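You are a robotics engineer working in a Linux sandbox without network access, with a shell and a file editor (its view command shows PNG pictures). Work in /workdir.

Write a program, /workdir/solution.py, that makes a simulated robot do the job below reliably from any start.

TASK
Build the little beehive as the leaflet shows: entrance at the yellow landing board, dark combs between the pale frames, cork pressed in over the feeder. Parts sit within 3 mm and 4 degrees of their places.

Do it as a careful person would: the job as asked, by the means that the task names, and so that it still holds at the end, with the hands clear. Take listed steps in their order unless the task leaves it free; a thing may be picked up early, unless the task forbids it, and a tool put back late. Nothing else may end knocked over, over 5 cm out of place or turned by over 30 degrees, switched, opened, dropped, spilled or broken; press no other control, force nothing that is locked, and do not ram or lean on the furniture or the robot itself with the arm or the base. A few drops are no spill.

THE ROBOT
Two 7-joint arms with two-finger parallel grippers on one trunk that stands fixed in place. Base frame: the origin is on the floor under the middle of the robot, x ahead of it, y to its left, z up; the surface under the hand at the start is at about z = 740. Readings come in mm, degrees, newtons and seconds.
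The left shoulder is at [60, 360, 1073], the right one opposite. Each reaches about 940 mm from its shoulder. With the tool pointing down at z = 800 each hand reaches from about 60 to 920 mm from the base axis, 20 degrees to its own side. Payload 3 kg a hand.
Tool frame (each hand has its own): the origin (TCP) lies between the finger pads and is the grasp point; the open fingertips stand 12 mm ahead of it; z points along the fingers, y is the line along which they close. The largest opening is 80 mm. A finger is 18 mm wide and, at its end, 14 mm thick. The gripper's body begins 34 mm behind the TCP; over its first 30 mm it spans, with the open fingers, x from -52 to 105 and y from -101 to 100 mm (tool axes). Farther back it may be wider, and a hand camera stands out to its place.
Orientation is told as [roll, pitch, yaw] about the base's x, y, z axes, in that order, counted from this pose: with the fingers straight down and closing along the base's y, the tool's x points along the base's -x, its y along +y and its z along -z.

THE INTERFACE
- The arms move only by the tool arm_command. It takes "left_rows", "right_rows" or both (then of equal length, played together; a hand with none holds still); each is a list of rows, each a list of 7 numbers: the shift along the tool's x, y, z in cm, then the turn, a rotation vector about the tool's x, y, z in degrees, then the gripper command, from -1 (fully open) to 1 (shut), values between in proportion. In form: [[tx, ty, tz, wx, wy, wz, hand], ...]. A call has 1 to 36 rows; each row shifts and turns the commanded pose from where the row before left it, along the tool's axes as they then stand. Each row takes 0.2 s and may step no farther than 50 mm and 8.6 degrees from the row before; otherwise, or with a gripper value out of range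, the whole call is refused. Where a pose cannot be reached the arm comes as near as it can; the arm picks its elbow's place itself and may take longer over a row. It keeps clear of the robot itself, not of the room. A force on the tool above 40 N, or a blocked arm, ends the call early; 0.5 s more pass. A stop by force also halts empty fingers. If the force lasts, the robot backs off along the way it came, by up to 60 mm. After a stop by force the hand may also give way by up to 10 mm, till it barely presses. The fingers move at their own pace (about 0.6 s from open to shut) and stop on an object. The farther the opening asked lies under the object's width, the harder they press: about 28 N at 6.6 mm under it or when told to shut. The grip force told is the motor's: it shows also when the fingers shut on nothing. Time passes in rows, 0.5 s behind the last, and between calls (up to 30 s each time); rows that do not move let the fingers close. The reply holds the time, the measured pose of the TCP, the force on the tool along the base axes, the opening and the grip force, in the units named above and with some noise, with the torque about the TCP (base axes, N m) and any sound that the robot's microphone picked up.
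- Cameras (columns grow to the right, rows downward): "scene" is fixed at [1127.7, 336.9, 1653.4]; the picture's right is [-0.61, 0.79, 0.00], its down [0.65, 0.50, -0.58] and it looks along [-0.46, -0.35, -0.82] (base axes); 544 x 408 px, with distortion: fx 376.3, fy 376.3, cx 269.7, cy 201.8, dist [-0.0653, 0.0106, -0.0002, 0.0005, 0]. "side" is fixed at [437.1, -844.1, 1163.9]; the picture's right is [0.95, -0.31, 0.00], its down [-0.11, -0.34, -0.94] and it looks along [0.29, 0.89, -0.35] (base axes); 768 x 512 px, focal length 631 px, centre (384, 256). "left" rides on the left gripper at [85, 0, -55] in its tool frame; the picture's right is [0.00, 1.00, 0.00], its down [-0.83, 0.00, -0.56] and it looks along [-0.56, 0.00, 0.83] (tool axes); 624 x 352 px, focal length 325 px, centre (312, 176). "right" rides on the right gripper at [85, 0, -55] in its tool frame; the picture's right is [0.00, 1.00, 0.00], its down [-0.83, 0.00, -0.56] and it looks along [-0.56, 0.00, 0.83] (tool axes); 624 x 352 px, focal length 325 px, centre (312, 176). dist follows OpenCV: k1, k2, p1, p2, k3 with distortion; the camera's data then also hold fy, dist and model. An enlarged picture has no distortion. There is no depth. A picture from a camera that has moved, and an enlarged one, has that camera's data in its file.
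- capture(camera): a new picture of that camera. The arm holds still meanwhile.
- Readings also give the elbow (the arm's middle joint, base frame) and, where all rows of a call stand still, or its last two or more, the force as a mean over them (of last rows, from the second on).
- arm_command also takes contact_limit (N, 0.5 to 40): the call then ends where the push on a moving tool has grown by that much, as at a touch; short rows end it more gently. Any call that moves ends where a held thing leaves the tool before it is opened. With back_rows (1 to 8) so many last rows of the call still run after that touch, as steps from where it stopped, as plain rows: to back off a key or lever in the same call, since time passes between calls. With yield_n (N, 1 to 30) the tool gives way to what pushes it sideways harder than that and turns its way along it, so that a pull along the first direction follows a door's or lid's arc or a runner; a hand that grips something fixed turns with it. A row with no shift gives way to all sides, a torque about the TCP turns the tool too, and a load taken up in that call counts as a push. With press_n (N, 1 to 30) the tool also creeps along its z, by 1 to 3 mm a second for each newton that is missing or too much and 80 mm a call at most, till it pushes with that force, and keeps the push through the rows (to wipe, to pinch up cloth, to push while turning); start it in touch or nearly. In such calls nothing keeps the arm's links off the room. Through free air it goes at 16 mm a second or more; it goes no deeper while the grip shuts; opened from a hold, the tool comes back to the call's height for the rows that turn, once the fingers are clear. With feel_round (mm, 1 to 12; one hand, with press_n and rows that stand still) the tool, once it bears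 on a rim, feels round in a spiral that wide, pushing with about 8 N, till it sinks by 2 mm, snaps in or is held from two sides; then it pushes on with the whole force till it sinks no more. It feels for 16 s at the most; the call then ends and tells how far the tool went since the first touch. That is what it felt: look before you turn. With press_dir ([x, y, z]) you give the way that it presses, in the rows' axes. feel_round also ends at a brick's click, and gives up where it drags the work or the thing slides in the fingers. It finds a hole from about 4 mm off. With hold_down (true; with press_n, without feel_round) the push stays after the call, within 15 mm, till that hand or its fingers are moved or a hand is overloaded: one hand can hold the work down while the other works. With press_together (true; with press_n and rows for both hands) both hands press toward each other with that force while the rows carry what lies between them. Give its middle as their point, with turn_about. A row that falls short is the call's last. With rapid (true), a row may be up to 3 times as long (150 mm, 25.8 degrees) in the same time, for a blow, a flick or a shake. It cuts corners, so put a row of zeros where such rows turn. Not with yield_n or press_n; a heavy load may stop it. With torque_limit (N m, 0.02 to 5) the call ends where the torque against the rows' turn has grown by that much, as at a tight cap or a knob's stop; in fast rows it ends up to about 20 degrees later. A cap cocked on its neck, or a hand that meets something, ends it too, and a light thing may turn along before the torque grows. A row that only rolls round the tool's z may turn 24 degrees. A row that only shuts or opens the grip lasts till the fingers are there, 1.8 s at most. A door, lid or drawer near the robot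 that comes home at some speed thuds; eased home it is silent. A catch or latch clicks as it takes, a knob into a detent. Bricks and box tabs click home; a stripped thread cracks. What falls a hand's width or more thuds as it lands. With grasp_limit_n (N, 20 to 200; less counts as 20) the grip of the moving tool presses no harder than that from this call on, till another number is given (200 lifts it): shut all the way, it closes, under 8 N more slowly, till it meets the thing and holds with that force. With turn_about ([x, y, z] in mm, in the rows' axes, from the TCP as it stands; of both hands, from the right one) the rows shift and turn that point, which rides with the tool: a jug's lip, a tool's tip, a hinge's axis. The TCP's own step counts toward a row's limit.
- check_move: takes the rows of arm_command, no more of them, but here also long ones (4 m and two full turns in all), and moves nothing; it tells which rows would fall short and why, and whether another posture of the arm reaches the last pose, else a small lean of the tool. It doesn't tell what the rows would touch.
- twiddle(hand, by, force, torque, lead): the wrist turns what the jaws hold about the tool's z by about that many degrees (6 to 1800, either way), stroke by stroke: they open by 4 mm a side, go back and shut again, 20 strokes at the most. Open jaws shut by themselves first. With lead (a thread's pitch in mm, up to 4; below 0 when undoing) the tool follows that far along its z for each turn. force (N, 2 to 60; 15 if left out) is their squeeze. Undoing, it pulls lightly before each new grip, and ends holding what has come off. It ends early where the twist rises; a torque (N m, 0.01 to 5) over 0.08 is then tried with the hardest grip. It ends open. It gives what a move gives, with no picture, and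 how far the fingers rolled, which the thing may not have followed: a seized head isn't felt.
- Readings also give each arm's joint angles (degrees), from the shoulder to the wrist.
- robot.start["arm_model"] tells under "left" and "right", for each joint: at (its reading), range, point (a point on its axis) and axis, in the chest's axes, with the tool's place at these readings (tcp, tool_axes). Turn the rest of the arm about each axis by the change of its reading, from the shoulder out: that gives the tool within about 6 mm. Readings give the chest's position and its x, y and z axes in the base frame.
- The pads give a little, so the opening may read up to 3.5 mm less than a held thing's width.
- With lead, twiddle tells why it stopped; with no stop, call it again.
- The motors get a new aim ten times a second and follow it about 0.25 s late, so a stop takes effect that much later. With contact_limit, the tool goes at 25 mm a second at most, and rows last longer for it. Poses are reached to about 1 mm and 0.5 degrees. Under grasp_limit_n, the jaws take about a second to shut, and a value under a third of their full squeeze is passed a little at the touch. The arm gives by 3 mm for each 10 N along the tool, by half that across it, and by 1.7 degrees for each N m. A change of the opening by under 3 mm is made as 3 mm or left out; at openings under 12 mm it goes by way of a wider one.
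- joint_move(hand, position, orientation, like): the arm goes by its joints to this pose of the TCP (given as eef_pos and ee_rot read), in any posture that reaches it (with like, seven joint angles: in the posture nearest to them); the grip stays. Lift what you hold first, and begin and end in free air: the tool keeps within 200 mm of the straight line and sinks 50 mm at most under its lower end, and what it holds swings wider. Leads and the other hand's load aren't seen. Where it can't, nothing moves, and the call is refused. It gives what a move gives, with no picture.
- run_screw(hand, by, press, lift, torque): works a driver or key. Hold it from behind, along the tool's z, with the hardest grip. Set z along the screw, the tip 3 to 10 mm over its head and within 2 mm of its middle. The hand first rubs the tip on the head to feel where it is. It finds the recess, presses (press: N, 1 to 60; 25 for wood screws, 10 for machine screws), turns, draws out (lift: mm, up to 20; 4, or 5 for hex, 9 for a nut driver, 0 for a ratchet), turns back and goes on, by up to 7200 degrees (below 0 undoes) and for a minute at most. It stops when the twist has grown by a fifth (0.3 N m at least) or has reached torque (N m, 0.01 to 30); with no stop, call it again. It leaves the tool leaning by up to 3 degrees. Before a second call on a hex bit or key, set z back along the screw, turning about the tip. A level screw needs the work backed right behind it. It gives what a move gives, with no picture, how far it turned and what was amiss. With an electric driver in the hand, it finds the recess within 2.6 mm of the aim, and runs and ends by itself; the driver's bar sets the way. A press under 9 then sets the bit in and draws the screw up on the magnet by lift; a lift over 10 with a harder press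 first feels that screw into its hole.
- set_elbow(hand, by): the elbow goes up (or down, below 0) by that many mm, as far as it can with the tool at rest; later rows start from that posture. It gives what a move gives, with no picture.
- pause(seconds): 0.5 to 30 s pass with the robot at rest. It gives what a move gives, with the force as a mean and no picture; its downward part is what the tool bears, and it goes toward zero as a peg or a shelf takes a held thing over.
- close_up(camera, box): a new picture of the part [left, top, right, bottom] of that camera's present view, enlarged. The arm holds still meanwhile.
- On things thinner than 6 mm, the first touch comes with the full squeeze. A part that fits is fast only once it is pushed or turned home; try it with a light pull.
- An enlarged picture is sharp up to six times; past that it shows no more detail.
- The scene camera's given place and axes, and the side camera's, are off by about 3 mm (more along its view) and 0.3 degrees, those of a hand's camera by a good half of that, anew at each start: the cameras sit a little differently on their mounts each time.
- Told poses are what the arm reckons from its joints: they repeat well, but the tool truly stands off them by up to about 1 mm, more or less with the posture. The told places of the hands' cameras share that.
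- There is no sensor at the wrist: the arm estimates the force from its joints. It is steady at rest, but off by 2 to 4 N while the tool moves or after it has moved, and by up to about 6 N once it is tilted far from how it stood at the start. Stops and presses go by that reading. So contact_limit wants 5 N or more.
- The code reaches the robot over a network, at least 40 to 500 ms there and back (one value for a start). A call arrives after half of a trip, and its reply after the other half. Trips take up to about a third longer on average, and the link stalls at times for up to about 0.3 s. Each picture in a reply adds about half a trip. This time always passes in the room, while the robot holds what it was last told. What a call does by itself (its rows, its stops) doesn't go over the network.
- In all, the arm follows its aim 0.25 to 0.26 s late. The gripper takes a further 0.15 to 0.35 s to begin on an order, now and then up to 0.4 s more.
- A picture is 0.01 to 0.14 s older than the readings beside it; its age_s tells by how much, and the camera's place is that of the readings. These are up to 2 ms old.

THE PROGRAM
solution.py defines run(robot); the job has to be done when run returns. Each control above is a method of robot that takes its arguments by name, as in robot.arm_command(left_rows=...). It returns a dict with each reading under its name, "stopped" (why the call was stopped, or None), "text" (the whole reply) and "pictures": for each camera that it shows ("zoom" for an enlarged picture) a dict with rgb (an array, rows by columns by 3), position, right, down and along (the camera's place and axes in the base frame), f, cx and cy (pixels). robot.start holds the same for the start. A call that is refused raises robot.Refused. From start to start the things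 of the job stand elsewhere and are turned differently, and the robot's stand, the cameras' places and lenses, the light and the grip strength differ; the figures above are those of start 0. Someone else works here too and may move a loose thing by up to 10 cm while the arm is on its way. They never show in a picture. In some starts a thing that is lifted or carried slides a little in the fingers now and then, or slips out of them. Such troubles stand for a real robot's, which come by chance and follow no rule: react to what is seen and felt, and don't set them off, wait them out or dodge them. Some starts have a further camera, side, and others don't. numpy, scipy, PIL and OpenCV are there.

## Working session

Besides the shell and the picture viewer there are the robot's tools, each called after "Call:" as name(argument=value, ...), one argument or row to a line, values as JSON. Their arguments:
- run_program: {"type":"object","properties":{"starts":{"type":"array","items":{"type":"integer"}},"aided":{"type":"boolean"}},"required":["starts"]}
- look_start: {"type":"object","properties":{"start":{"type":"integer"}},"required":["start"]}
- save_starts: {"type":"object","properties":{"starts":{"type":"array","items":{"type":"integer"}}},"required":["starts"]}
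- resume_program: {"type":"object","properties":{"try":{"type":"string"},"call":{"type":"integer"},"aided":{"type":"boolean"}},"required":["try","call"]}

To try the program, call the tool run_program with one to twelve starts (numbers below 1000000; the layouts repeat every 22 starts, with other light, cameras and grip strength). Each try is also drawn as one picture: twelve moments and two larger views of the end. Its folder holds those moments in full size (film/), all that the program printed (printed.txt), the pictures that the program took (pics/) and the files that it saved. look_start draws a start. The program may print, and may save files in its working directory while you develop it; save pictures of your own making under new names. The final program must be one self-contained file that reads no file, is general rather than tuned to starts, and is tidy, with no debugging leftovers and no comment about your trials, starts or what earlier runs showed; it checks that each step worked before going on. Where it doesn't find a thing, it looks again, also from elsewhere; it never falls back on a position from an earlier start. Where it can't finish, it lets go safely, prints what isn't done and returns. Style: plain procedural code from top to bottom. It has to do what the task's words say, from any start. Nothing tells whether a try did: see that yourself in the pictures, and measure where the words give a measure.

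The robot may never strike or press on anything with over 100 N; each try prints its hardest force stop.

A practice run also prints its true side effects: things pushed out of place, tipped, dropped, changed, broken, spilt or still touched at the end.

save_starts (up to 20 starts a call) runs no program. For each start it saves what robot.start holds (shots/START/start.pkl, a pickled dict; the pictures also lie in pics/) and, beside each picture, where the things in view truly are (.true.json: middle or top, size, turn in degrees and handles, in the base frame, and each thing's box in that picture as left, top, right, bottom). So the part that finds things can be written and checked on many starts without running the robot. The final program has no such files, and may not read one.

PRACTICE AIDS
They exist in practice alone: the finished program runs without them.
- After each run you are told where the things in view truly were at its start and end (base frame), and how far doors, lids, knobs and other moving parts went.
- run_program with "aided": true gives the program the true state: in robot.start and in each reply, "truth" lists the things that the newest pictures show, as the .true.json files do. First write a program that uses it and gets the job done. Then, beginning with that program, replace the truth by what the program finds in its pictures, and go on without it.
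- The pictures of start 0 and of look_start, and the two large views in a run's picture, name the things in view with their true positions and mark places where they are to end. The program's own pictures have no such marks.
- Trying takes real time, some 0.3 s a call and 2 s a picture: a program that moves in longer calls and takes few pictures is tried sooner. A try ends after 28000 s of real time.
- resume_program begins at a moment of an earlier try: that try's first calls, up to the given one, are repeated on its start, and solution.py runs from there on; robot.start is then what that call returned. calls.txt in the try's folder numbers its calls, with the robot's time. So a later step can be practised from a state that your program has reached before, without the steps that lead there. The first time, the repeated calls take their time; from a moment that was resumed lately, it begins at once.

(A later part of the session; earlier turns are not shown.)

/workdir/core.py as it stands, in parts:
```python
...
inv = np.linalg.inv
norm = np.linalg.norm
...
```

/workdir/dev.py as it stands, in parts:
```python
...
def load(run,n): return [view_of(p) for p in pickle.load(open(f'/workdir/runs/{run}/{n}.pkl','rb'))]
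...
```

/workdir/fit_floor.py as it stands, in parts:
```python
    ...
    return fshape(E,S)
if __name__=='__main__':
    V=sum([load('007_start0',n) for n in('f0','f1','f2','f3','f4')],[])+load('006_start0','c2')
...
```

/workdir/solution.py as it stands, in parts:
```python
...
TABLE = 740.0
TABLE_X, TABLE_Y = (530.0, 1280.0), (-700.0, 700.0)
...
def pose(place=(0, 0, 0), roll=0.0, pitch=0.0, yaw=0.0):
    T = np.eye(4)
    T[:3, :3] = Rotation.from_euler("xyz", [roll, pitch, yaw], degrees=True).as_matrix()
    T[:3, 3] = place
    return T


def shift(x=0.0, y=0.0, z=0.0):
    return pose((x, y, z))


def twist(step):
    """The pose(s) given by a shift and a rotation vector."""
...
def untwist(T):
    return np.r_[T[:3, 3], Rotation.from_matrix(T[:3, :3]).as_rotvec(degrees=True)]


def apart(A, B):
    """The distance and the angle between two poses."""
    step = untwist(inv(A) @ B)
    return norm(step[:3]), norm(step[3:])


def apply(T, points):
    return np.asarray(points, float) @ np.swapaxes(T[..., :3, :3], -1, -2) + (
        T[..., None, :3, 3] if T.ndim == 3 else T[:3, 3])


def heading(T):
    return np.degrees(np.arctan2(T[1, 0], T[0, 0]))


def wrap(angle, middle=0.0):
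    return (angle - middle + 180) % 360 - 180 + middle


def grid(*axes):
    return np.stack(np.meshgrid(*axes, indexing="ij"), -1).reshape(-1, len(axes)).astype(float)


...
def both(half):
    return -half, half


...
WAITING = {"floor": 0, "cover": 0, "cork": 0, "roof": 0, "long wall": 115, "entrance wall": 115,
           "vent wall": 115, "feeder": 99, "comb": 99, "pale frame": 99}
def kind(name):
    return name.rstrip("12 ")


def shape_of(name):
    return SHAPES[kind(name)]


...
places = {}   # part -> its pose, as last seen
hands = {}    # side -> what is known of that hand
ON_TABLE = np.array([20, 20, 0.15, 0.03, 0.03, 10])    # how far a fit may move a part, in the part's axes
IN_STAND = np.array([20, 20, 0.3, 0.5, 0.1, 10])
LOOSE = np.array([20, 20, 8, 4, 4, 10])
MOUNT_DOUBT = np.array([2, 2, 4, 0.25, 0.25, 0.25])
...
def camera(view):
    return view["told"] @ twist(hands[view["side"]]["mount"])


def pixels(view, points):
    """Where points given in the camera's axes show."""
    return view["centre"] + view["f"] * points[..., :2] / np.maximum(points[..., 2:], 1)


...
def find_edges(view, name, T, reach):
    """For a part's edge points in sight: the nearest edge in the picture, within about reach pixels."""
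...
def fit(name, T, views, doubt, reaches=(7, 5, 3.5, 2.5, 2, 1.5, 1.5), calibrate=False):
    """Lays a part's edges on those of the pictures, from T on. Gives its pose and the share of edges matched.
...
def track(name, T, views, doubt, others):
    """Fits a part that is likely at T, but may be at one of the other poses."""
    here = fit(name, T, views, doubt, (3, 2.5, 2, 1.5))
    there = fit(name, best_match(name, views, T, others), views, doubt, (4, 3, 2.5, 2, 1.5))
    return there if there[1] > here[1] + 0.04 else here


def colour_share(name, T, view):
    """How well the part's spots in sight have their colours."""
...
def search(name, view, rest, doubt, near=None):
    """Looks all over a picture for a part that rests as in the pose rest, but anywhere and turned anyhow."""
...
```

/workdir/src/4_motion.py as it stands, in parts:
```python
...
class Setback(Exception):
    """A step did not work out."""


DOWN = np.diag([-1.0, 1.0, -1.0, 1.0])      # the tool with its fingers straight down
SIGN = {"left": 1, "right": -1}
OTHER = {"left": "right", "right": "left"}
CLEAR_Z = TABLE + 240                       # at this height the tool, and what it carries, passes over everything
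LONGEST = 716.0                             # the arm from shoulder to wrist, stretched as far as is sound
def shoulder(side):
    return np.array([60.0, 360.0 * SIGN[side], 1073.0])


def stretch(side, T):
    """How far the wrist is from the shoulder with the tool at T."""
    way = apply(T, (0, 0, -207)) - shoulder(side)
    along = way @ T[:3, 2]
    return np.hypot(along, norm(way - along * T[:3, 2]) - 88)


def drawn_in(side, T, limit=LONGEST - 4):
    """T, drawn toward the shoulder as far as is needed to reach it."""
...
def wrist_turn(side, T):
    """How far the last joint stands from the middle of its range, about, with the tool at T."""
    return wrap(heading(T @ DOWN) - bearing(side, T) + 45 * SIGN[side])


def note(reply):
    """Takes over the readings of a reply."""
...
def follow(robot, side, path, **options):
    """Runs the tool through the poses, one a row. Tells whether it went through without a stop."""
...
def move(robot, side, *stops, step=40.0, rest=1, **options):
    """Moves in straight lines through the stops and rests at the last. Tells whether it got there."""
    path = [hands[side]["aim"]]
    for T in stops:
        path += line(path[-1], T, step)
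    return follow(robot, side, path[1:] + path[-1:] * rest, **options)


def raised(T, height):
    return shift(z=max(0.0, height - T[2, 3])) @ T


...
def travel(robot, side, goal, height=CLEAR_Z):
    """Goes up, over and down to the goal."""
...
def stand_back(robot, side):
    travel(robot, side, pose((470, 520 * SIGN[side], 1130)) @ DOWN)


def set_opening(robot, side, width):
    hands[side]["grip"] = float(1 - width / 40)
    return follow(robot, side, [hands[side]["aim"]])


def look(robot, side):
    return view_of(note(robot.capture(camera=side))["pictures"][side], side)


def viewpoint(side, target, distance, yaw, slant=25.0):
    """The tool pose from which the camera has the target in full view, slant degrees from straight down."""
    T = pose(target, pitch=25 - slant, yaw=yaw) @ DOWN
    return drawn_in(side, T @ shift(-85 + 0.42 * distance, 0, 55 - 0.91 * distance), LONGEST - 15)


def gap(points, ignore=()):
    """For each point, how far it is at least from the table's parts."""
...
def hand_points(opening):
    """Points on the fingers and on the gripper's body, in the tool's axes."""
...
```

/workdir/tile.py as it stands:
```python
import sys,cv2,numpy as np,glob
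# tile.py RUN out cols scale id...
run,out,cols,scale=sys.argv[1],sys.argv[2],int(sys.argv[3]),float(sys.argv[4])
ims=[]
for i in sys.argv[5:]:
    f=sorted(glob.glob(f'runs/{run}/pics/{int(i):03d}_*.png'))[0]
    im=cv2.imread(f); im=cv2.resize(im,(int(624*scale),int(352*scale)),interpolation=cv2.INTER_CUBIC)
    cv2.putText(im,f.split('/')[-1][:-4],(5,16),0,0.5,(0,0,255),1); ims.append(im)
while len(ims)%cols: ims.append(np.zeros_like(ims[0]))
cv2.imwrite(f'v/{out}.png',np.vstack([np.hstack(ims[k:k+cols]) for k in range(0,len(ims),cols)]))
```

```bash
cd /workdir && cut -c1-220 runs/016_start4/printed.txt | grep -n -E "#2(6[0-9]|7[0-9]) " ; ls runs/016_start4; ls runs/016_start4/pics | head -20; cat runs/016_start4/calls.txt | sed -n 105,112p | cut -c1-300
```

```text
370:  #260 t436.5 r n14 [ 621.4 -309.4  980.8   -0.2   -0.3    2.8] err [-0.7 -0.5 -0.8  0.2 -0.3 -0.4] F [-0.7  2.9 -1.6] w 31.9 
371:#261 confirm pale frame 2 [ 621.09 -308.29  838.99   -0.      0.   -177.53] 0.95 0.99 [ 620.69 -308.92  839.      0.      0.   -177.57]
372:  #262 t438.7 r n7 [ 621.6 -308.7  892.4   -0.2   -0.3    2.8] err [-0.5 -0.4 -0.4  0.2 -0.3 -0.3] F [-0.5  1.5 -0.8] w 31.9 
373:#263 confirm pale frame 2 [ 621.4  -308.59  838.95   -0.01   -0.   -177.52] 0.85 0.99 [ 621.09 -308.29  838.99   -0.      0.   -177.53]
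374:  #264 t441.8 r n8 [ 622.4 -309.4  842.1   -0.2   -0.3    2.8] err [-1.  -0.8 -0.1  0.2 -0.3 -0.3] F [-1.2  0.9  0.9] w 31.9 
375:  #265 t443.2 r n1 [ 622.4 -309.4  842.1   -0.2   -0.4    2.8] err [-1.  -0.8 -0.1  0.2 -0.4 -0.3] F [-1.2  0.9  0.7] w 14.9 
376:  #266 t444.6 r n4 [ 621.9 -308.7  870.7   -0.2   -0.4    2.9] err [-0.5 -0.1 -0.7  0.2 -0.4 -0.4] F [-0.4  1.3 -1.2] w 14.9 
377:  #267 t446.3 r n7 [ 621.6 -308.9  976.8   -0.2   -0.3    2.8] err [-0.2 -0.3  3.2  0.2 -0.3 -0.3] F [ 1.6  2.3 -2. ] w 0.0 stopped in row 6 (right hand): the held thing left the tool; the commanded pose is now the measu
379:  #268 t447.3 r n2 [ 621.5 -308.9  979.8   -0.2   -0.3    2.8] err [ 0.1  0.   0.2  0.  -0.   0. ] F [ 0.9  2.6 -2.6] w 31.9 
380:#269 confirm pale frame 2 [ 621.19 -309.11  839.      0.      0.   -177.62] 0.71 0.75 [ 621.62 -308.91  839.      0.      0.   -177.2 ]
381:  #270 t448.6 r n2 [ 620.7 -309.5  979.7    0.3   -0.1    2.3] err [ 0.5 -0.4  0.3 -0.3 -0.1  0.1] F [ 0.8  3.1 -3.5] w 31.9 
382:#271 confirm pale frame 2 [ 621.33 -309.35  839.     -0.      0.   -177.59] 0.69 0.73 [ 621.19 -309.11  839.      0.      0.   -177.62]
383:  #272 t450.8 r n7 [ 621.7 -309.4  892.    -0.2   -0.2    2.4] err [-0.4 -0.1 -0.   0.2 -0.2  0. ] F [0.6 0.2 1.3] w 31.9 
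384:#273 confirm pale frame 2 [ 616.33 -309.42  838.98    0.      0.   -177.52] 0.67 0.98 [ 621.33 -309.35  839.     -0.      0.   -177.59]
385:  #274 t453.9 r n8 [ 616.7 -309.6  841.5   -0.2   -0.2    2.4] err [-0.4 -0.2  0.5  0.2 -0.2  0.1] F [-0.7  1.7 -0.5] w 31.9 
386:  #275 t455.1 r n1 [ 616.7 -309.6  841.5   -0.2   -0.2    2.4] err [-0.4 -0.2  0.5  0.2 -0.2  0.1] F [-0.6  1.7 -0.9] w 14.9 
387:  #276 t456.6 r n4 [ 615.9 -309.8  870.3   -0.2   -0.2    2.4] err [ 0.5 -0.4 -0.3  0.2 -0.2  0.1] F [-1.1  0.1 -1.4] w 14.9 
388:  #277 t458.6 r n7 [ 616.2 -309.1  980.4   -0.2   -0.2    2.4] err [ 0.1  0.3 -0.4  0.2 -0.2  0.1] F [ 1.2  0.3 -2.9] w 14.6 
389:  #278 t464.6 r n27 [669.9  86.3 996.    0.   -0.2 168.4] err [-0.5 -0.1  0.2  0.  -0.2 -0.1] F [ 1.2  0.  -2.5] w 14.6 
calls.txt
film
film.png
pics
printed.txt
solution.py
000_left.json
000_left.png
000_right.json
000_right.png
000_scene.json
000_scene.png
000_side.json
000_side.png
004_right.json
004_right.png
008_left.json
008_left.png
011_left.json
011_left.png
013_left.json
013_left.png
016_left.json
016_left.png
018_left.json
018_left.png
105 214.2 s arm_command
106 214.3 s capture
107 217.3 s arm_command
108 218.5 s arm_command
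109 219.9 s arm_command
110 221.9 s arm_command
111 225.7 s arm_command
112 225.8 s capture
```

```bash
cd /workdir && ls runs/*/pics/*zoom* | head -5; f=$(ls runs/*/pics/*zoom*.json | head -1); cat $f; python3 -c "
import cv2,glob
for f in glob.glob('runs/*/pics/*zoom*.png')[:12]: print(f, cv2.imread(f).shape)"; cat runs/016_start4/pics/004_right.json; grep -n close_up runs/00[1-7]*/solution.py | head; ls runs/016_start4/pics | grep png | tr '\n' ' '; du -sh runs; df -h /workdir | tail -1
```

```text
runs/004_start0/pics/004_zoom.json
runs/004_start0/pics/004_zoom.png
runs/004_start0/pics/005_zoom.json
runs/004_start0/pics/005_zoom.png
runs/004_start0/pics/006_zoom.json
{"position": [680.3, -0.9, 1042.6], "right": [-0.0026, 1.0, -0.0008], "down": [0.5852, 0.0022, 0.8108], "along": [0.8108, 0.0016, -0.5853], "f": 650.5, "cx": 312.0, "cy": 352.0, "age_s": 0.093}runs/006_start0/pics/052_zoom.png (352, 624, 3)
runs/006_start0/pics/036_zoom.png (352, 624, 3)
runs/006_start0/pics/037_zoom.png (352, 624, 3)
runs/006_start0/pics/055_zoom.png (352, 624, 3)
runs/006_start0/pics/053_zoom.png (352, 624, 3)
runs/006_start0/pics/038_zoom.png (352, 624, 3)
runs/006_start0/pics/039_zoom.png (352, 624, 3)
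runs/006_start0/pics/054_zoom.png (352, 624, 3)
runs/012_start0/pics/001_zoom.png (352, 624, 3)
runs/012_start0/pics/003_zoom.png (352, 624, 3)
runs/007_start0/pics/122_zoom.png (352, 624, 3)
runs/007_start0/pics/075_zoom.png (352, 624, 3)
{"position": [541.2, -169.5, 1237.6], "right": [-0.0018, 1.0, -0.0013], "down": [0.827, 0.0022, 0.5623], "along": [0.5623, -0.0001, -0.827], "f": 325.2, "cx": 312.0, "cy": 176.0, "age_s": 0.12}runs/004_start0/solution.py:37:        r=robot.close_up(camera='left',box=box); print(r['text'],r['pictures']['zoom']['rgb'].shape)
runs/005_start0/solution.py:38:    for b in boxes: out.append(robot.close_up(camera=h,box=b)['pictures']['zoom'])
runs/006_start0/solution.py:38:    for b in boxes: out.append(robot.close_up(camera=h,box=b)['pictures']['zoom'])
runs/007_start0/solution.py:38:    for b in boxes: out.append(robot.close_up(camera=h,box=b)['pictures']['zoom'])
000_left.png 000_right.png 000_scene.png 000_side.png 004_right.png 008_left.png 011_left.png 013_left.png 016_left.png 018_left.png 021_left.png 035_left.png 037_left.png 047_left.png 049_left.png 052_left.png 054_left.png 058_right.png 061_right.png 063_right.png 066_right.png 070_left.png 072_left.png 080_right.png 081_left.png 083_right.png 084_left.png 089_right.png 090_left.png 095_right.png 096_left.png 099_left.png 101_left.png 108_right.png 109_left.png 111_right.png 112_left.png 118_right.png 119_left.png 124_right.png 125_left.png 128_left.png 130_left.png 137_right.png 138_left.png 140_right.png 141_left.png 149_right.png 150_left.png 155_right.png 156_left.png 159_left.png 161_left.png 168_right.png 169_left.png 171_right.png 172_left.png 179_right.png 180_left.png 185_right.png 186_left.png 189_right.png 192_right.png 198_left.png 199_right.png 201_left.png 202_right.png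 205_left.png 206_right.png 207_left.png 208_right.png 212_left.png 213_right.png 215_right.png 217_right.png 224_left.png 225_right.png 227_left.png 228_right.png 230_left.png 231_right.png 232_left.png 233_right.png 237_left.png 238_right.png 241_right.png 243_right.png 249_left.png 250_right.png 252_left.png 253_right.png 256_left.png 257_right.png 263_left.png 264_right.png 268_left.png 269_right.png 272_right.png 274_right.png 280_left.png 281_right.png 283_left.png 284_right.png 286_left.png 287_right.png 288_left.png 290_right.png 294_left.png 295_right.png 297_right.png 299_right.png 305_right.png 307_right.png 310_right.png 316_left.png 317_right.png 319_left.png 320_right.png 322_left.png 323_right.png 327_left.png 328_right.png 332_left.png 333_right.png 336_left.png 338_left.png 345_right.png 346_left.png 348_right.png 349_left.png 356_right.png 357_left.png 359_left.png 361_left.png 368_right.png 369_left.png 371_right.png 372_left.png 391_left.png 394_right.png 396_right.png 403_left.png 404_right.png 406_left.png 407_right.png 413_left.png 414_right.png 588M	runs
/dev/vda        252G  2.2G   79G   3% /
```

```bash
cd /workdir
python3 tile.py 016_start4 a 2 1.0 75 77 80 82 88 90 2>&1 | tail -1; ls runs/016_start4/pics | grep png | sed -n 20,36p
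```

```text
IndexError: list index out of range
063_right.png
066_right.png
070_left.png
072_left.png
080_right.png
081_left.png
083_right.png
084_left.png
089_right.png
090_left.png
095_right.png
096_left.png
099_left.png
101_left.png
108_right.png
109_left.png
111_right.png
```

```bash
cd /workdir && python3 tile.py 016_start4 a 2 1.1 83 84 89 90
```

```text
(no output)
```

View /workdir/v/a.png

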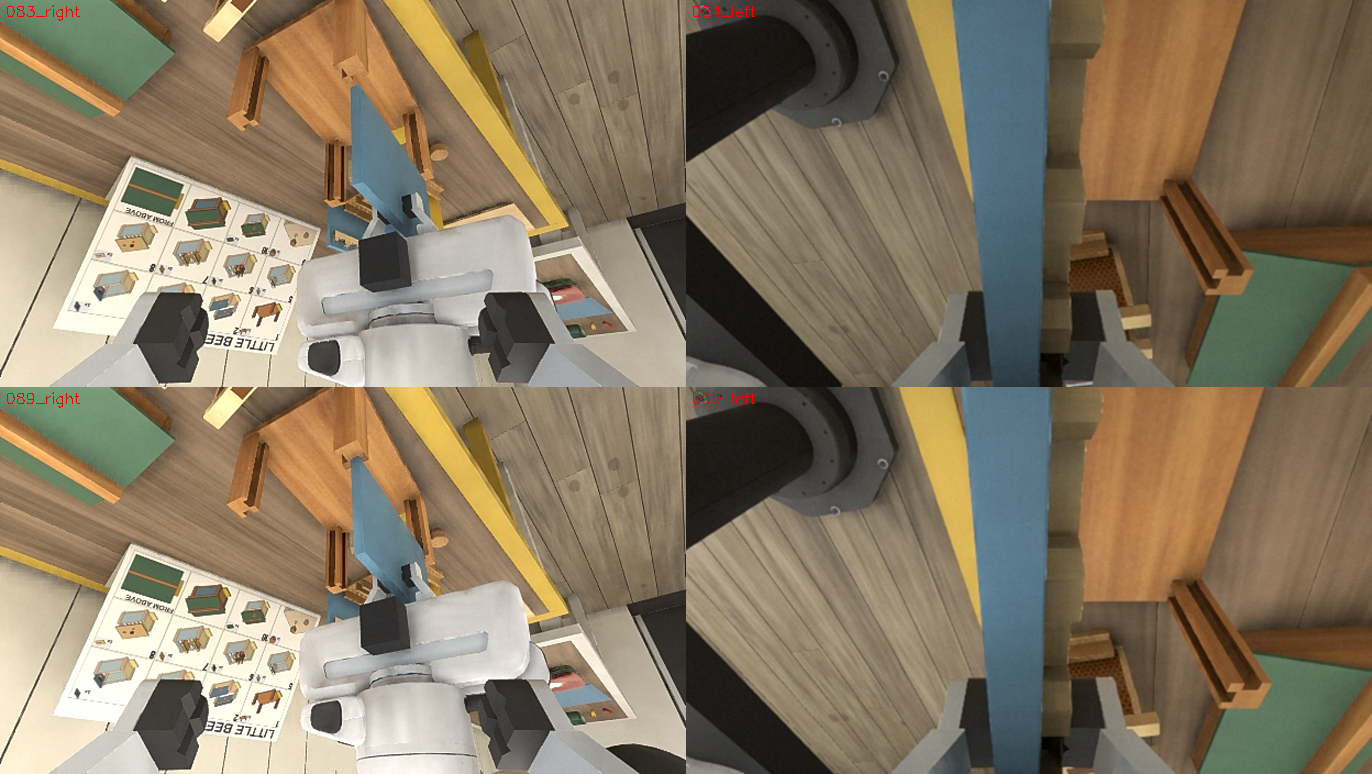

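```bash
cd /workdir && rm src/5_steps.py && cat > src/5_find.py <<'E'
# ---------------------------------------------------------------- finding the parts

LONG_WALLS = ["long wall 1", "long wall 2"]
WALLS = LONG_WALLS + ["entrance wall", "vent wall"]
FRAMES = ["feeder", "comb 1", "comb 2", "pale frame 1", "pale frame 2"]
SURE = 0.5      # share of matched edges at which a part counts as seen
astray = set()  # parts that do not stand as they did while they waited


def doubt_of(name):
    return LOOSE if name in astray else IN_STAND if WAITING[kind(name)] else ON_TABLE


def middle(name):
    return apply(places[name], shape_of(name)["bounds"].mean(0))


def level(name):
    """Sets a waiting part's noted pose upright, at its waiting height."""
    if name not in astray:
        places[name] = pose((*places[name][:2, 3], TABLE + WAITING[kind(name)]), yaw=heading(places[name]))


def find(name, view, near=None):
    """Searches a picture for a waiting part and notes its place."""
    T, merit = search(name, view, shift(z=TABLE + WAITING[kind(name)]), doubt_of(name), near)
    trace("find", name, T, merit)
    if merit > SURE:
        places[name] = T
    return merit > SURE


def survey(robot, side, names):
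    """Looks over the hand's side of the table, from one place after another. Gives the parts that it missed."""
    missing = list(names)
    for x, y, yaw in ((740, 170, 0), (720, 330, 0), (740, 0, -20), (700, 400, -80), (700, 100, -100), (700, 550, 0),
                      (820, 250, -40), (640, 200, 60)):
        travel(robot, side, viewpoint(side, (x, y * SIGN[side], TABLE + 70), 470, yaw * SIGN[side]))
        view = look(robot, side)
        missing = [name for name in missing if not find(name, view)]
        if not missing:
            break
    return missing


def note_stand(stand, names):
    """The stand lies under the row of parts that it holds."""
    centre = np.mean([places[name][:2, 3] for name in names], axis=0)
    places[stand] = pose((*centre, TABLE), yaw=heading(places[names[0]]))


def confirm(name, view):
    """Fits a part near its noted place. Tells whether it is there."""
    level(name)
    nudges = grid(np.arange(-8, 8.1), np.arange(-8, 8.1), [0], [0], [0], np.arange(-4, 4.1))
    T, share = track(name, places[name], [view], doubt_of(name), places[name] @ twist(nudges))
    colour = colour_share(name, T, view)
    trace("confirm", name, T, share, colour, places[name])
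    there = share > SURE and share * colour ** 0.5 > 0.45
    if there:
        places[name] = T
    return there


def see_again(robot, side, name):
    """Checks that a part is where it was; if not, finds it anew. Tells whether it was there."""
    view, was = look(robot, side), places[name]
    if confirm(name, view):
        return apart(was, places[name])[0] < 8
    if name in astray or not find(name, view, was):
        locate(robot, side, name)
    return False


def locate(robot, side, name):
    astray.discard(name)
    travel(robot, side, viewpoint(side, (*middle(name)[:2], TABLE + 60), 400, 0))
    T, merit = search(name, look(robot, side), shift(z=TABLE + WAITING[kind(name)]), doubt_of(name), places[name])
    trace("locate", name, T, merit)
    if merit < 0.65:
        raise GiveUp(f"the {name} is not to be found")
    places[name] = T


def calibrate(robot, side, name, yaws):
    """Finds how the camera sits on the hand, from views of one part from several sides."""
    for _ in range(3):
        views = []
        for k, yaw in enumerate(yaws):
            travel(robot, side, viewpoint(side, middle(name), (300, 350)[k % 2], yaw * SIGN[side], (22, 36)[k % 2]))
            views.append(look(robot, side))
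        if not confirm(name, views[-1]) and not find(name, views[-1]):
            locate(robot, side, name)
            continue
        level(name)
        T, = fit_together(views, [(name, places[name], ON_TABLE, places[name])], (10, 8, 6, 4, 3, 2, 2, 1.5),
                          {side: MOUNT_DOUBT})
        shares = [edge_share(name, T, [view]) for view in views]
        trace("calibrate", side, name, T, views[0]["offset"], shares)
        if min(shares) > SURE:
            places[name], hands[side]["mount"] = T, views[0]["offset"]
            return
    raise GiveUp(f"there is no steady view of the {name}")


E
cat > src/6_take.py <<'E'
# ---------------------------------------------------------------- taking a part

# Where the tool holds each kind of part (y, z in the part's axes), and how wide the part is there.
HOLDS = {"long wall": (3.5, -20, 16), "entrance wall": (0, -18, 9), "vent wall": (0, -18, 9), "feeder": (0, 3, 23),
         "comb": (0, 3, 16), "pale frame": (0, 3, 16), "cover": (0, 24.5, 26), "cork": (0, 26, 30), "roof": (0, 78, 16)}
ROUND = ("cover", "cork")


def grasps(name):
    """The ways to hold a part: tool poses in its axes."""
    y, z, _ = HOLDS[kind(name)]
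    return [pose((0, y, z), yaw=yaw) @ DOWN for yaw in range(0, 360, 30 if name == "cork" else 90 if name in ROUND else 180)]


def choose_grasp(side, name, goals):
    """The grasp, and the number of the goal among those given, that suit the wrist best."""
    options = []
    for grasp in grasps(name):
        T = places[name] @ grasp
        room = gap(apply(T, hand_points(HOLDS[kind(name)][2] + 16)), [name]).min()
        for k, goal in enumerate(goals):
            turns = abs(wrist_turn(side, T)), abs(wrist_turn(side, goal @ grasp))
            options.append((max(turns) + 0.2 * min(turns) + 30 * max(0, 6 - room), grasp, k))
    return min(options, key=lambda option: option[0])[1:]


def take(robot, side, name, goals):
    """Picks a part up, so that it can go to one of the goals, and gives that goal's number."""
    hand, width = hands[side], HOLDS[kind(name)][2]
    hand["grip"] = 1 - (width + 16) / 40
    for _ in range(5):
        grasp, chosen = choose_grasp(side, name, goals)
        travel(robot, side, drawn_in(side, raised(places[name] @ grasp, CLEAR_Z)))
        if not see_again(robot, side, name):
            continue
        above = drawn_in(side, shift(z=50) @ places[name] @ grasp, LONGEST + 2)
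        if not move(robot, side, above):
            raise Setback(f"the {name} is out of reach")
        if not confirm(name, look(robot, side)):
            continue
        T = places[name] @ grasp
        if name not in astray:
            T = pose(T[:3, 3], yaw=heading(T @ DOWN)) @ DOWN
        if move(robot, side, shift(z=35) @ T, T, step=8, contact_limit=12):
            break
        move(robot, side, above)
    else:
        raise Setback(f"no way to the {name}")
    if not set_opening(robot, side, 0) or abs(hand["opening"] - width) > 4:
        set_opening(robot, side, width + 16)
        move(robot, side, above)
        raise Setback(f"the fingers missed the {name}")
    hand.update(holds=name, width=hand["opening"], held=inv(grasp), taken=inv(grasp))
    if not move(robot, side, shift(z=28) @ T, step=8, rest=0):
        raise Setback(f"the {name} is stuck")
    travel(robot, side, drawn_in(side, raised(T, CLEAR_Z)))
    return chosen


def let_go(robot, side, wider=12):
    hand = hands[side]
    hand["holds"] = None
    set_opening(robot, side, hand["opening"] + wider)
    move(robot, side, shift(z=30) @ hand["aim"], step=10, rest=0)


def carry(side, T):
    """The tool pose that brings the held part to T."""
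    return T @ inv(hands[side]["held"])


def set_aside(robot, side, name):
    """Puts a part down on a free spot of the table."""
    model = shape_of(name)
    reach = model["bounds"][1]
    inside = grid(np.linspace(-reach[0], reach[0], 15), np.linspace(-reach[1], reach[1], 11), [8])
    options = []
    for x, y, yaw in grid(np.arange(580, 800, 20), np.arange(200, 680, 20) * SIGN[side], [0, 90, 180, 270]):
        T = pose((x, y, TABLE), yaw=yaw)
        points = apply(T, inside)
        room = min(gap(points, [name]).min(), (points[:, 0] - TABLE_X[0]).min() + 20,
                   (TABLE_Y[1] - abs(points[:, 1])).min() + 20)
        options.append((min(room, 70) - 0.02 * abs(x - 650) - 0.05 * abs(wrap(yaw - heading(places[name]))), T))
    goal = max(options, key=lambda option: option[0])[1]
    if not hands[side]["holds"]:
        take(robot, side, name, [goal])
    travel(robot, side, carry(side, shift(z=25) @ goal))
    move(robot, side, carry(side, shift(z=-1) @ goal), step=3, contact_limit=6)
    let_go(robot, side)
    astray.discard(name)
    level(name)


def attempt(robot, step, side, name, *arguments):
    """Does a step with a part, and begins it anew after a setback."""
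    for _ in range(8):
        try:
            return step(robot, side, name, *arguments)
        except Setback as setback:
            print(f"Setback: {setback}")
            move(robot, side, drawn_in(side, raised(hands[side]["aim"], CLEAR_Z), LONGEST), step=12)
    raise GiveUp(f"the {name} gave too many setbacks")


E
cat > src/7_steps.py <<'E'
# ---------------------------------------------------------------- step 1: the floor

def plan_drag(ignore):
    """The floor's poses on a clear way to a place where both hands reach all of it, and the least gap on that way."""
    start = np.r_[places["floor"][:2, 3], heading(places["floor"])]
    outline = shape_of("floor")["points"]
    outline = outline[outline[:, 2] < 20][::3] * (1, 1, 0) + (0, 0, 15)
    square = 90 * np.sign(start[2])
    shares = np.linspace(0, 1, 13)[1:, None]
    options = []
    for end in grid([645, 665, 685], np.arange(-30, 61, 10), square + np.array([-10, 0, 10])):
        for bend in (1, 0.4, 2.5):
            way = start + (end - start) * shares ** np.array([1, bend, bend])
            poses = twist(np.c_[way[:, :2], np.full(12, TABLE), np.zeros((12, 2)), way[:, 2]])
            room = gap(apply(poses, outline), ["floor", *ignore]).min(1)
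            merit = (4 * min(room.min(), 12) + min(room[-1], 35) - 0.15 * abs(end[0] - 665) - 0.15 * abs(end[1] - 10)
                     - 0.3 * abs(end[2] - square + 10) - (bend != 1))
            options.append((merit, poses, room.min()))
    return max(options, key=lambda option: option[0])[1:]


def draw_near(robot, side, name):
    """Takes the floor by a post and slides it toward the robot."""
    hand = hands[side]
    hand["grip"] = 1 - 50 / 40
    options = []
    for x, y, yaw, lean in grid(both(95), both(65), both(90), [0, 10, 20, 30, 40]):
        grasp = pose((x, y, 112), pitch=-lean, yaw=yaw) @ DOWN
        T = places[name] @ grasp
        options.append((lean + max(0, stretch(side, T @ shift(z=-70)) - 690) * 3 + abs(wrist_turn(side, T)) * 0.2
                        + 0.05 * norm(T[:3, 3] - shoulder(side)), grasp))
    grasp = min(options, key=lambda option: option[0])[1]
    travel(robot, side, drawn_in(side, places[name] @ grasp @ shift(z=-140)))
    if not (see_again(robot, side, name) and move(robot, side, places[name] @ grasp @ shift(z=-50))
            and confirm(name, look(robot, side))):
        raise Setback("the floor is not where it was")
    level(name)
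    way = plan_drag([])[0]
    there = move(robot, side, places[name] @ grasp, step=8, contact_limit=12)
    try:
        if there and set_opening(robot, side, 0) and abs(hand["opening"] - 24) < 4:
            hand.update(holds=name, width=hand["opening"], held=inv(grasp))
            move(robot, side, *(way @ grasp), step=9)
    finally:
        hand["holds"] = None
        set_opening(robot, side, 50)
        move(robot, side, hand["aim"] @ shift(z=-50), step=15)
        level(name)
    if apart(places[name], way[-1])[0] > 15:
        raise Setback("the floor did not come along")


def prepare_floor(robot):
    calibrate(robot, "left", "cover", (-140, -60, 30))
    attempt(robot, set_aside, "left", "cover")
    if plan_drag([])[1] < 6 and plan_drag(["cork"])[1] > plan_drag([])[1]:
        attempt(robot, set_aside, "left", "cork")
    attempt(robot, draw_near, "left", "floor")
    calibrate(robot, "left", "floor", (60, 0, -70, -140))
    stand_back(robot, "left")
    calibrate(robot, "right", "floor", (-140, -70, 60, 0))


# ---------------------------------------------------------------- watching the hive

HIVE = np.array([10, 10, 0.5, 0.08, 0.08, 5])
IN_HAND = np.array([10, 0.4, 10, 0.15, 8, 0.4])     # a flat part, which may slide between the pads
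BY_KNOB = np.array([3, 3, 5, 4, 4, 3])
built = {}      # part -> its pose in the floor's axes


def move_hive(T):
    places["floor"] = T
    for name, seat in built.items():
        places[name] = T @ seat


def in_hive(name):
    return inv(places["floor"]) @ places[name]


def watch(robot, side, yaw, slant):
    """Sends a hand to where its camera sees the hive and what hangs over it."""
    hands[side]["grip"] = -1.0
    goal = viewpoint(side, apply(places["floor"], (0, 0, 150)), 500, yaw, slant)
    if apart(goal, hands[side]["aim"])[0] > 30:
        travel(robot, side, goal, TABLE + 340)


def see_hive(view):
    """Measures where the hive stands. Tells whether it is near its noted place."""
    level("floor")
    nudges = grid(np.arange(-15, 16, 1.0), np.arange(-15, 16, 1.0), [0], [0], [0], np.arange(-6, 7, 1))
    T, share = track("floor", places["floor"], [view], HIVE, places["floor"] @ twist(nudges))
    trace("hive", view["side"], T, share)
    move_hive(T if share > SURE else places["floor"])
    return share > SURE


def measure(robot, side, name, likely, doubt, others):
    """Measures the hive, and a part in or over it, in pictures of both hands. Tells whether the part was seen.

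    The part's likely pose, and others that it may have gone to, are given by functions of nothing.
    """
    corners = np.r_[apply(places["floor"], grid(both(107), both(77), [70, 125])),
                    apply(places[name], grid(*shape_of(name)["bounds"].T))]
    views = [look(robot, side), look_closely(robot, OTHER[side], corners)]
    eye_doubts = {side: EYE_DOUBT, OTHER[side]: 2 * EYE_DOUBT}
    if not see_hive(views[1]):
        raise Setback("the hive is not to be seen")
    level("floor")
    floor = places["floor"]
    move_hive(*fit_together(views, [("floor", floor, HIVE, floor)], (5, 4, 3, 2), eye_doubts))
    T, share = track(name, likely(), views, doubt, others(), places[name])
    if share > 0.4:
        hive, T = fit_together(views, [("floor", floor, HIVE, places["floor"]), (name, likely(), doubt, T)],
                               (3, 2, 1.5), eye_doubts)
        move_hive(hive)
        places[name] = T
    trace("measure", name, untwist(inv(likely()) @ T), share, "each", [edge_share(n, U, [v]) for n, U in ((name, T), ("floor", places["floor"])) for v in views],
          places["floor"], *[v["offset"] - hands[v["side"]]["mount"] for v in views])
    return share > 0.4


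def see_held(robot, side):
    """Measures how the part sits in the fingers, where it may have slid or swung."""
    hand = hands[side]
    name = hand["holds"]
    slides = grid(np.arange(-12, 13, 1.5), [0], np.arange(-6, 27, 1.5), [0], np.arange(-24, 25, 1.5), [0])
    if not measure(robot, side, name, lambda: hand["tool"] @ hand["taken"], BY_KNOB if name in ROUND else IN_HAND,
                   lambda: hand["tool"] @ twist(slides) @ hand["taken"]):
        raise Setback(f"no clear view of the {name} in the hand")
    hand["held"] = inv(hand["tool"]) @ places[name]


def hover(robot, side, seat, height):
    """Brings the held part over its seat, and measures both the hive and how the part sits in the fingers."""
    for up in (height + 25, height):
        travel(robot, side, carry(side, places["floor"] @ shift(z=up) @ seat), CLEAR_Z + 20 if up > height else TABLE)
        see_held(robot, side)


def off_seat(name, seat):
    """How far the part's farthest corner is from its place."""
    corners = grid(*shape_of(name)["bounds"].T)
    if name not in ("cover", "roof"):
        corners = corners[corners[:, 2] == corners[:, 2].max()]
    return norm(apply(in_hive(name), corners) - apply(seat, corners), axis=1).max()


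def check_seat(robot, side, name, seat):
    """Looks whether a part that has been let go sits in its place."""
    travel(robot, side, raised(hands[side]["aim"], CLEAR_Z + 30))
    places[name] = places["floor"] @ seat
    jams = grid([0], [0], np.arange(0, 100, 1.5), [0], np.arange(-9, 9.1, 1.5), [0])
    seen = measure(robot, side, name, lambda: places["floor"] @ seat, np.array([5, 5, 20, 0.7, 5, 3]),
                   lambda: places["floor"] @ seat @ twist(jams))
    trace("seat", name, off_seat(name, seat))
    if not seen or off_seat(name, seat) > 3.5:
        astray.add(name)
        raise Setback(f"the {name} does not sit in its place")
    built[name] = seat


def settle(robot, side, T, tip):
    """Brings the held part to T, closely at its point tip."""
    hand = hands[side]
    move(robot, side, carry(side, T), step=12, rest=2)
    for _ in range(3):
        miss = apply(T, tip) - apply(places[hand["holds"]], tip)
        if norm(miss) < 0.6:
            break
        move(robot, side, shift(*0.8 * miss) @ hand["aim"], rest=2)


def bring(robot, side, name, seats):
    """Sees to it that the hand holds the part, and gives the seat that it goes to."""
    hand = hands[side]
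    if hand["holds"] != name:
        hand["seat"] = seats[take(robot, side, name, [places["floor"] @ seat for seat in seats])]
    return hand["seat"]


# ---------------------------------------------------------------- steps 2 to 7: walls and frames

def ease_in(robot, side, mouth, corner, stages, **options):
    """Works the held part into its opening by way of one lower corner. Tells whether it met no stop.

    With the part at mouth, that corner is level with the rim. A stage gives the corner's offsets toward its
    own end, toward its own face and upward, and the part's tilts toward that end and that face.
    """
    end, face = np.sign(corner[:2])

    def at(along, across, up, tip, lean):
        return mouth @ pose(corner + (end * along, face * across, up), -face * lean, end * tip) @ shift(*-corner)

    settle(robot, side, at(*stages[0]), corner)
    error = shift(*(hands[side]["aim"] - carry(side, at(*stages[0])))[:3, 3] * 0.5)
    path = []
    for a, b in zip(np.array(stages[:-1], float), np.array(stages[1:], float)):
        count = int(np.ceil(abs((b - a) / (1, 1, 1.2, 0.6, 3)).max()))
        path += [error @ carry(side, at(*a + (b - a) * (k + 1) / count)) for k in range(count)]
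        path += path[-1:]
    return follow(robot, side, path, **options)


def toward_shoulder(side, T):
    """The sign of a part's face that looks toward the shoulder."""
    return np.sign(T[:3, 1] @ (shoulder(side) - T[:3, 3]))


def fit_wall(robot, side, name, seats):
    watch(robot, OTHER[side], 25 if name in LONG_WALLS else 60, 60)
    seat = bring(robot, side, name, seats)
    hover(robot, side, seat, 120)
    mouth = places["floor"] @ shift(z=105) @ seat
    corner = np.array([shape_of(name)["bounds"][1, 0], 4.5 * toward_shoulder(side, mouth), -105])
    tip = np.degrees(3 / corner[0])
    if not ease_in(robot, side, mouth, corner,
                   [(-2, -2, 4, tip, 25), (-2, -2, -2, tip, 25), (1.5, -2, -2, tip, 25), (1.2, -2, -2, 0, 25),
                    (1.0, 0.6, -2, 0, 25), (0.8, 1, -3, 0, 10), (0.5, 0.8, -6, 0, 0), (0.2, 0.3, -14, 0, 0)],
                   contact_limit=10):
        raise Setback(f"the {name} met a post")
    see_held(robot, side)
    miss = untwist(inv(seat) @ in_hive(name))
    trace("entered", miss)
    if miss[2] > 96 or abs(miss[:2]).max() > 3.5:
        raise Setback(f"the {name} missed its grooves")
    move(robot, side, shift(z=-miss[2]) @ hands[side]["aim"], step=5, contact_limit=10)
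    trace("down", untwist(inv(seat) @ in_hive(name)))
    if in_hive(name)[2, 3] > seat[2, 3] + 25:
        raise Setback(f"the {name} jammed in its grooves")
    let_go(robot, side)
    check_seat(robot, side, name, seat)


def fit_frame(robot, side, name, seats):
    watch(robot, OTHER[side], -70, 52)
    seat = bring(robot, side, name, seats)
    hover(robot, side, seat, 112)
    if not move(robot, side, carry(side, places["floor"] @ shift(z=29) @ seat), step=5, contact_limit=8):
        raise Setback(f"the {name} met something in the hive")
    see_held(robot, side)
    inward = -np.sign(seat[0, 3] * seat[0, 1]) * (name == "feeder")
    across = 1.2 * abs(inward)
    ease_in(robot, side, places["floor"] @ shift(z=19) @ seat, np.array([60.5, 1e-3 * (inward or 1), -10]),
            [(-1.5, across, 4, 2.5, 0), (-1.5, across, -2.5, 2.5, 0), (0.8, across, -2.5, 2.5, 0),
             (0.8, across, -3.5, 0, 0), (0.2, across, -9, 0, 0)], contact_limit=8)
    see_held(robot, side)
    miss = untwist(inv(seat) @ in_hive(name))
    trace("entered", miss)
    if miss[2] > 14 or abs(miss[:2]).max() > 3.5 or abs(miss[4]) > 3:
        raise Setback(f"the {name} did not go between the walls")
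    let_go(robot, side, 4.5)
    check_seat(robot, side, name, seat)


# ---------------------------------------------------------------- steps 8 to 10: cover, cork and roof

def fit_lid(robot, side, name, seats, height):
    watch(robot, OTHER[side], -50 * SIGN[OTHER[side]], 58)
    seat = bring(robot, side, name, seats)
    hover(robot, side, seat, height + 10)
    settle(robot, side, places["floor"] @ shift(z=height + 3) @ seat, np.zeros(3))
    move(robot, side, shift(z=-height - 4) @ hands[side]["aim"], step=1.5, contact_limit=7)
    trace("down", untwist(inv(seat) @ in_hive(name)))
    if in_hive(name)[2, 3] > seat[2, 3] + 4:
        raise Setback(f"the {name} did not go down")
    let_go(robot, side)
    check_seat(robot, side, name, seat)


def fit_cork(robot, side, name):
    bring(robot, side, name, [pose((64, 0, 119), yaw=yaw) for yaw in range(0, 360, 30)])
    yaw = -45
    T = pose(apply(places["floor"], (64, 0, 119 + 26 + 70)), yaw=yaw) @ DOWN
    travel(robot, side, T)
    for up in (70, 25):
        see_held(robot, side)
        T, share = fit("cover", places["cover"], [look(robot, side)], HIVE)
        trace("cover", untwist(inv(places["cover"]) @ T), share)
        hole = apply(T, (64, 0, 12))
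        move(robot, side, shift(*hole + (0, 0, up / 3) - places[name][:3, 3]) @ hands[side]["aim"], rest=2)
    settle(robot, side, shift(*hole + (0, 0, 2) - places[name][:3, 3]) @ places[name], np.zeros(3))
    move(robot, side, shift(z=-14) @ hands[side]["aim"], step=1, contact_limit=8)
    trace("cork", places[name][:3, 3] - hole, hands[side]["force"])
    let_go(robot, side)
    set_opening(robot, side, 0)
    T = pose(hole + (0, 0, 14.5 + 12), yaw=yaw) @ DOWN
    move(robot, side, shift(z=6) @ T, step=10)
    for depth in (3, 6, 9, 11):
        move(robot, side, shift(z=-depth) @ T, step=1, rest=3)
        trace("press", hands[side]["tool"][:3, 3] - hole, hands[side]["force"])
    move(robot, side, shift(z=30) @ T, step=10)
    set_opening(robot, side, 60)
    travel(robot, side, viewpoint(side, hole, 200, -45, 55))
    view = look(robot, side)
    places["cover"] = fit("cover", places["cover"], [view], HIVE)[0]
    places[name], share = fit(name, shift(*hole + (0, 0, -10.5)), [view], np.array([3, 3, 5, 1, 1, .01]))
    trace("seat", name, untwist(inv(places["cover"]) @ places[name]), share)
    built[name] = pose((64, 0, 119))


def build(robot):
    stand_back(robot, "left")
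    missing = survey(robot, "right", ["roof"] + FRAMES)
    stand_back(robot, "right")
    missing += survey(robot, "left", ["cover", "floor"] + WALLS + ["cork"])
    if missing:
        raise GiveUp("not found: " + ", ".join(missing))
    note_stand("frame stand", FRAMES)
    note_stand("wall stand", WALLS)
    prepare_floor(robot)
    walls = sorted(LONG_WALLS, key=lambda name: places[name][0, 3])
    seats = sorted([pose((0, -66, 125)), pose((0, 66, 125), yaw=180)], key=lambda seat: (places["floor"] @ seat)[0, 3])
    for name, seat in zip(walls, seats):
        attempt(robot, fit_wall, "left", name, [seat])
    for name, x in (("entrance wall", -96), ("vent wall", 96)):
        attempt(robot, fit_wall, "left", name, [pose((x, 0, 125), yaw=yaw) for yaw in both(90)])
    for name, x in zip(FRAMES, (64, 0, -32, 32, -64)):
        attempt(robot, fit_frame, "right", name, [pose((x, 0, 116), yaw=yaw) for yaw in both(90)])
    attempt(robot, fit_lid, "left", "cover", [pose((0, 0, 119))], 6)
    attempt(robot, fit_cork, "left", "cork")
    attempt(robot, fit_lid, "right", "roof", [pose((0, 0, 113), yaw=yaw) for yaw in (0, 180)], 18)


def run(robot):
    for side in SIGN:
        hands[side] = {"mount": np.zeros(6), "grip": -1.0, "holds": None}
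    note(robot.start)
    for hand in hands.values():
        hand["aim"] = hand["tool"]
    try:
        build(robot)
    except (GiveUp, Setback, robot.Refused) as trouble:
        print(f"Stopped: {trouble}")
    for side in SIGN:
        stand_back(robot, side)
E
python3 - <<'E'
s=open('/workdir/src/4_motion.py').read()
s=s.replace('''    """A step did not work out."""
''','''    """A step did not work out, and may be begun anew."""


class GiveUp(Exception):
    """The job cannot be finished."""
''')
open('/workdir/src/4_motion.py','w').write(s)
E
cat > src/9_dev.py <<'E'


CALLS = [0]
HOOK = [None]


def trace(tag, *args):
    def show(a):
        if isinstance(a, np.ndarray) and a.shape == (4, 4):
            return str(np.r_[a[:3, 3], Rotation.from_matrix(a[:3, :3]).as_euler("xyz", degrees=True)].round(1))
        if isinstance(a, (np.ndarray, list)):
            return str(np.round(a, 2))
        return f"{a:.2f}" if isinstance(a, float) else str(a)
    np.set_printoptions(suppress=True, linewidth=200)
    if tag == "follow":
        side, reply, n = args
        h = hands[side]
        sound = [l for l in reply["text"].split("\n") if any(k in l for k in ("sound", "heard", "thud", "click", "microphone"))]
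        print(f"  #{CALLS[0]} t{reply['time']} {side[0]} n{n}", show(h["tool"] @ DOWN), "err", untwist(inv(h["aim"]) @ h["tool"]).round(1),
              "F", h["force"], "w", h["opening"], (reply["stopped"] or "")[:80], *sound)
    else:
        print(f"#{CALLS[0]}", tag, *map(show, args))
    if HOOK[0]:
        HOOK[0](tag, args)


class Counted:
    def __init__(self, robot):
        self.robot, self.log = robot, []

    def __getattr__(self, name):
        a = getattr(self.robot, name)
        if name in ("start", "Refused"):
            return a

        def call(**kw):
            r = a(**kw)
            CALLS[0] += 1
            self.log.append((name, {**r, "pictures": {k: {q: v for q, v in p.items() if q != "rgb"} for k, p in r.get("pictures", {}).items()}}))
            return r
        return call


_run = run


def run(robot):
    import pickle
    counted = Counted(robot)
    try:
        _run(counted)
    except Exception:
        import traceback
        print(traceback.format_exc())
    if not getattr(robot, "__dict__", {}).get("replay"):
        pickle.dump(({k: v for k, v in robot.start.items() if k != "pictures"}, counted.log), open("replies.pkl", "wb"))
E
cat > build.sh <<'E'
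cat src/[1-9]*.py > solution.py; python3 -c "import solution"
E
cat > replay.py <<'E'
"""replay.py RUN [until] [show=call,call..]: replays solution.py on the recorded replies; overlays at measure/confirm."""
import sys,pickle,glob,cv2,numpy as np
import solution as S
run=sys.argv[1]; until=int(sys.argv[2]) if len(sys.argv)>2 else 10**6
show=set(map(int,sys.argv[3].split(','))) if len(sys.argv)>3 else set()
start,log=pickle.load(open(f'runs/{run}/replies.pkl','rb'))
pics=[f for f in sorted(glob.glob(f'runs/{run}/pics/*.png'),key=lambda f:int(f.split('/')[-1].split('_')[0])) if not f.split('/')[-1].startswith('000')]
class End(BaseException): pass
class R:
    class Refused(Exception): pass
    def __init__(s): s.start=start; s.k=0; s.p=0; s.replay=True
    def __getattr__(s,name):
        def call(**kw):
            if s.k>=min(len(log),until): raise End()
            n,r=log[s.k]; s.k+=1
            if n!=name: print('DIVERGED',s.k,n,name); raise End()
            for p in r['pictures'].values(): p['rgb']=cv2.imread(pics[s.p])[...,::-1]; s.p+=1
            return r
        return call
VIEWS=[]
vo=S.view_of
def view_of(p,side):
    v=vo(p,side); v['rgb']=p['rgb']; VIEWS.append(v); del VIEWS[:-6]; return v
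S.view_of=view_of
def overlay(v,parts,k=2):
    im=cv2.resize(np.ascontiguousarray(v['rgb'][...,::-1]),None,fx=k,fy=k,interpolation=cv2.INTER_CUBIC)
    for name,T in parts:
        e=S.find_edges(v,name,T,2); miss,scale,_,_=S.edge_misses(v,T,e)
        at=S.pixels(v,S.apply(S.inv(S.camera(v))@T,e[0]))
        ok=(e[3]>.1)&(abs(miss)<np.hypot(.85,.45*scale))
        for p,o in zip(at,ok): cv2.circle(im,tuple(int(x) for x in np.round(((p+.5)*k-.5)*16)),20,(0,255,0) if o else (0,0,255),-1,cv2.LINE_AA,4)
    return im
def hook(tag,args):
    c=S.CALLS[0]
    if c in show and tag in('measure','confirm','locate'):
        name=args[0]
        if tag=='measure': ims=[overlay(v,[(name,S.places[name]),('floor',S.places['floor'])]) for v in VIEWS[-2:]]
        else: ims=[overlay(VIEWS[-1],[(name,args[1])])]
        cv2.imwrite(f'v/r{c}.png',np.vstack(ims))
S.HOOK[0]=hook
if __name__=='__main__':
    try: S.run(R())
    except End: pass
E
sh build.sh
```

```text
(no output)
```

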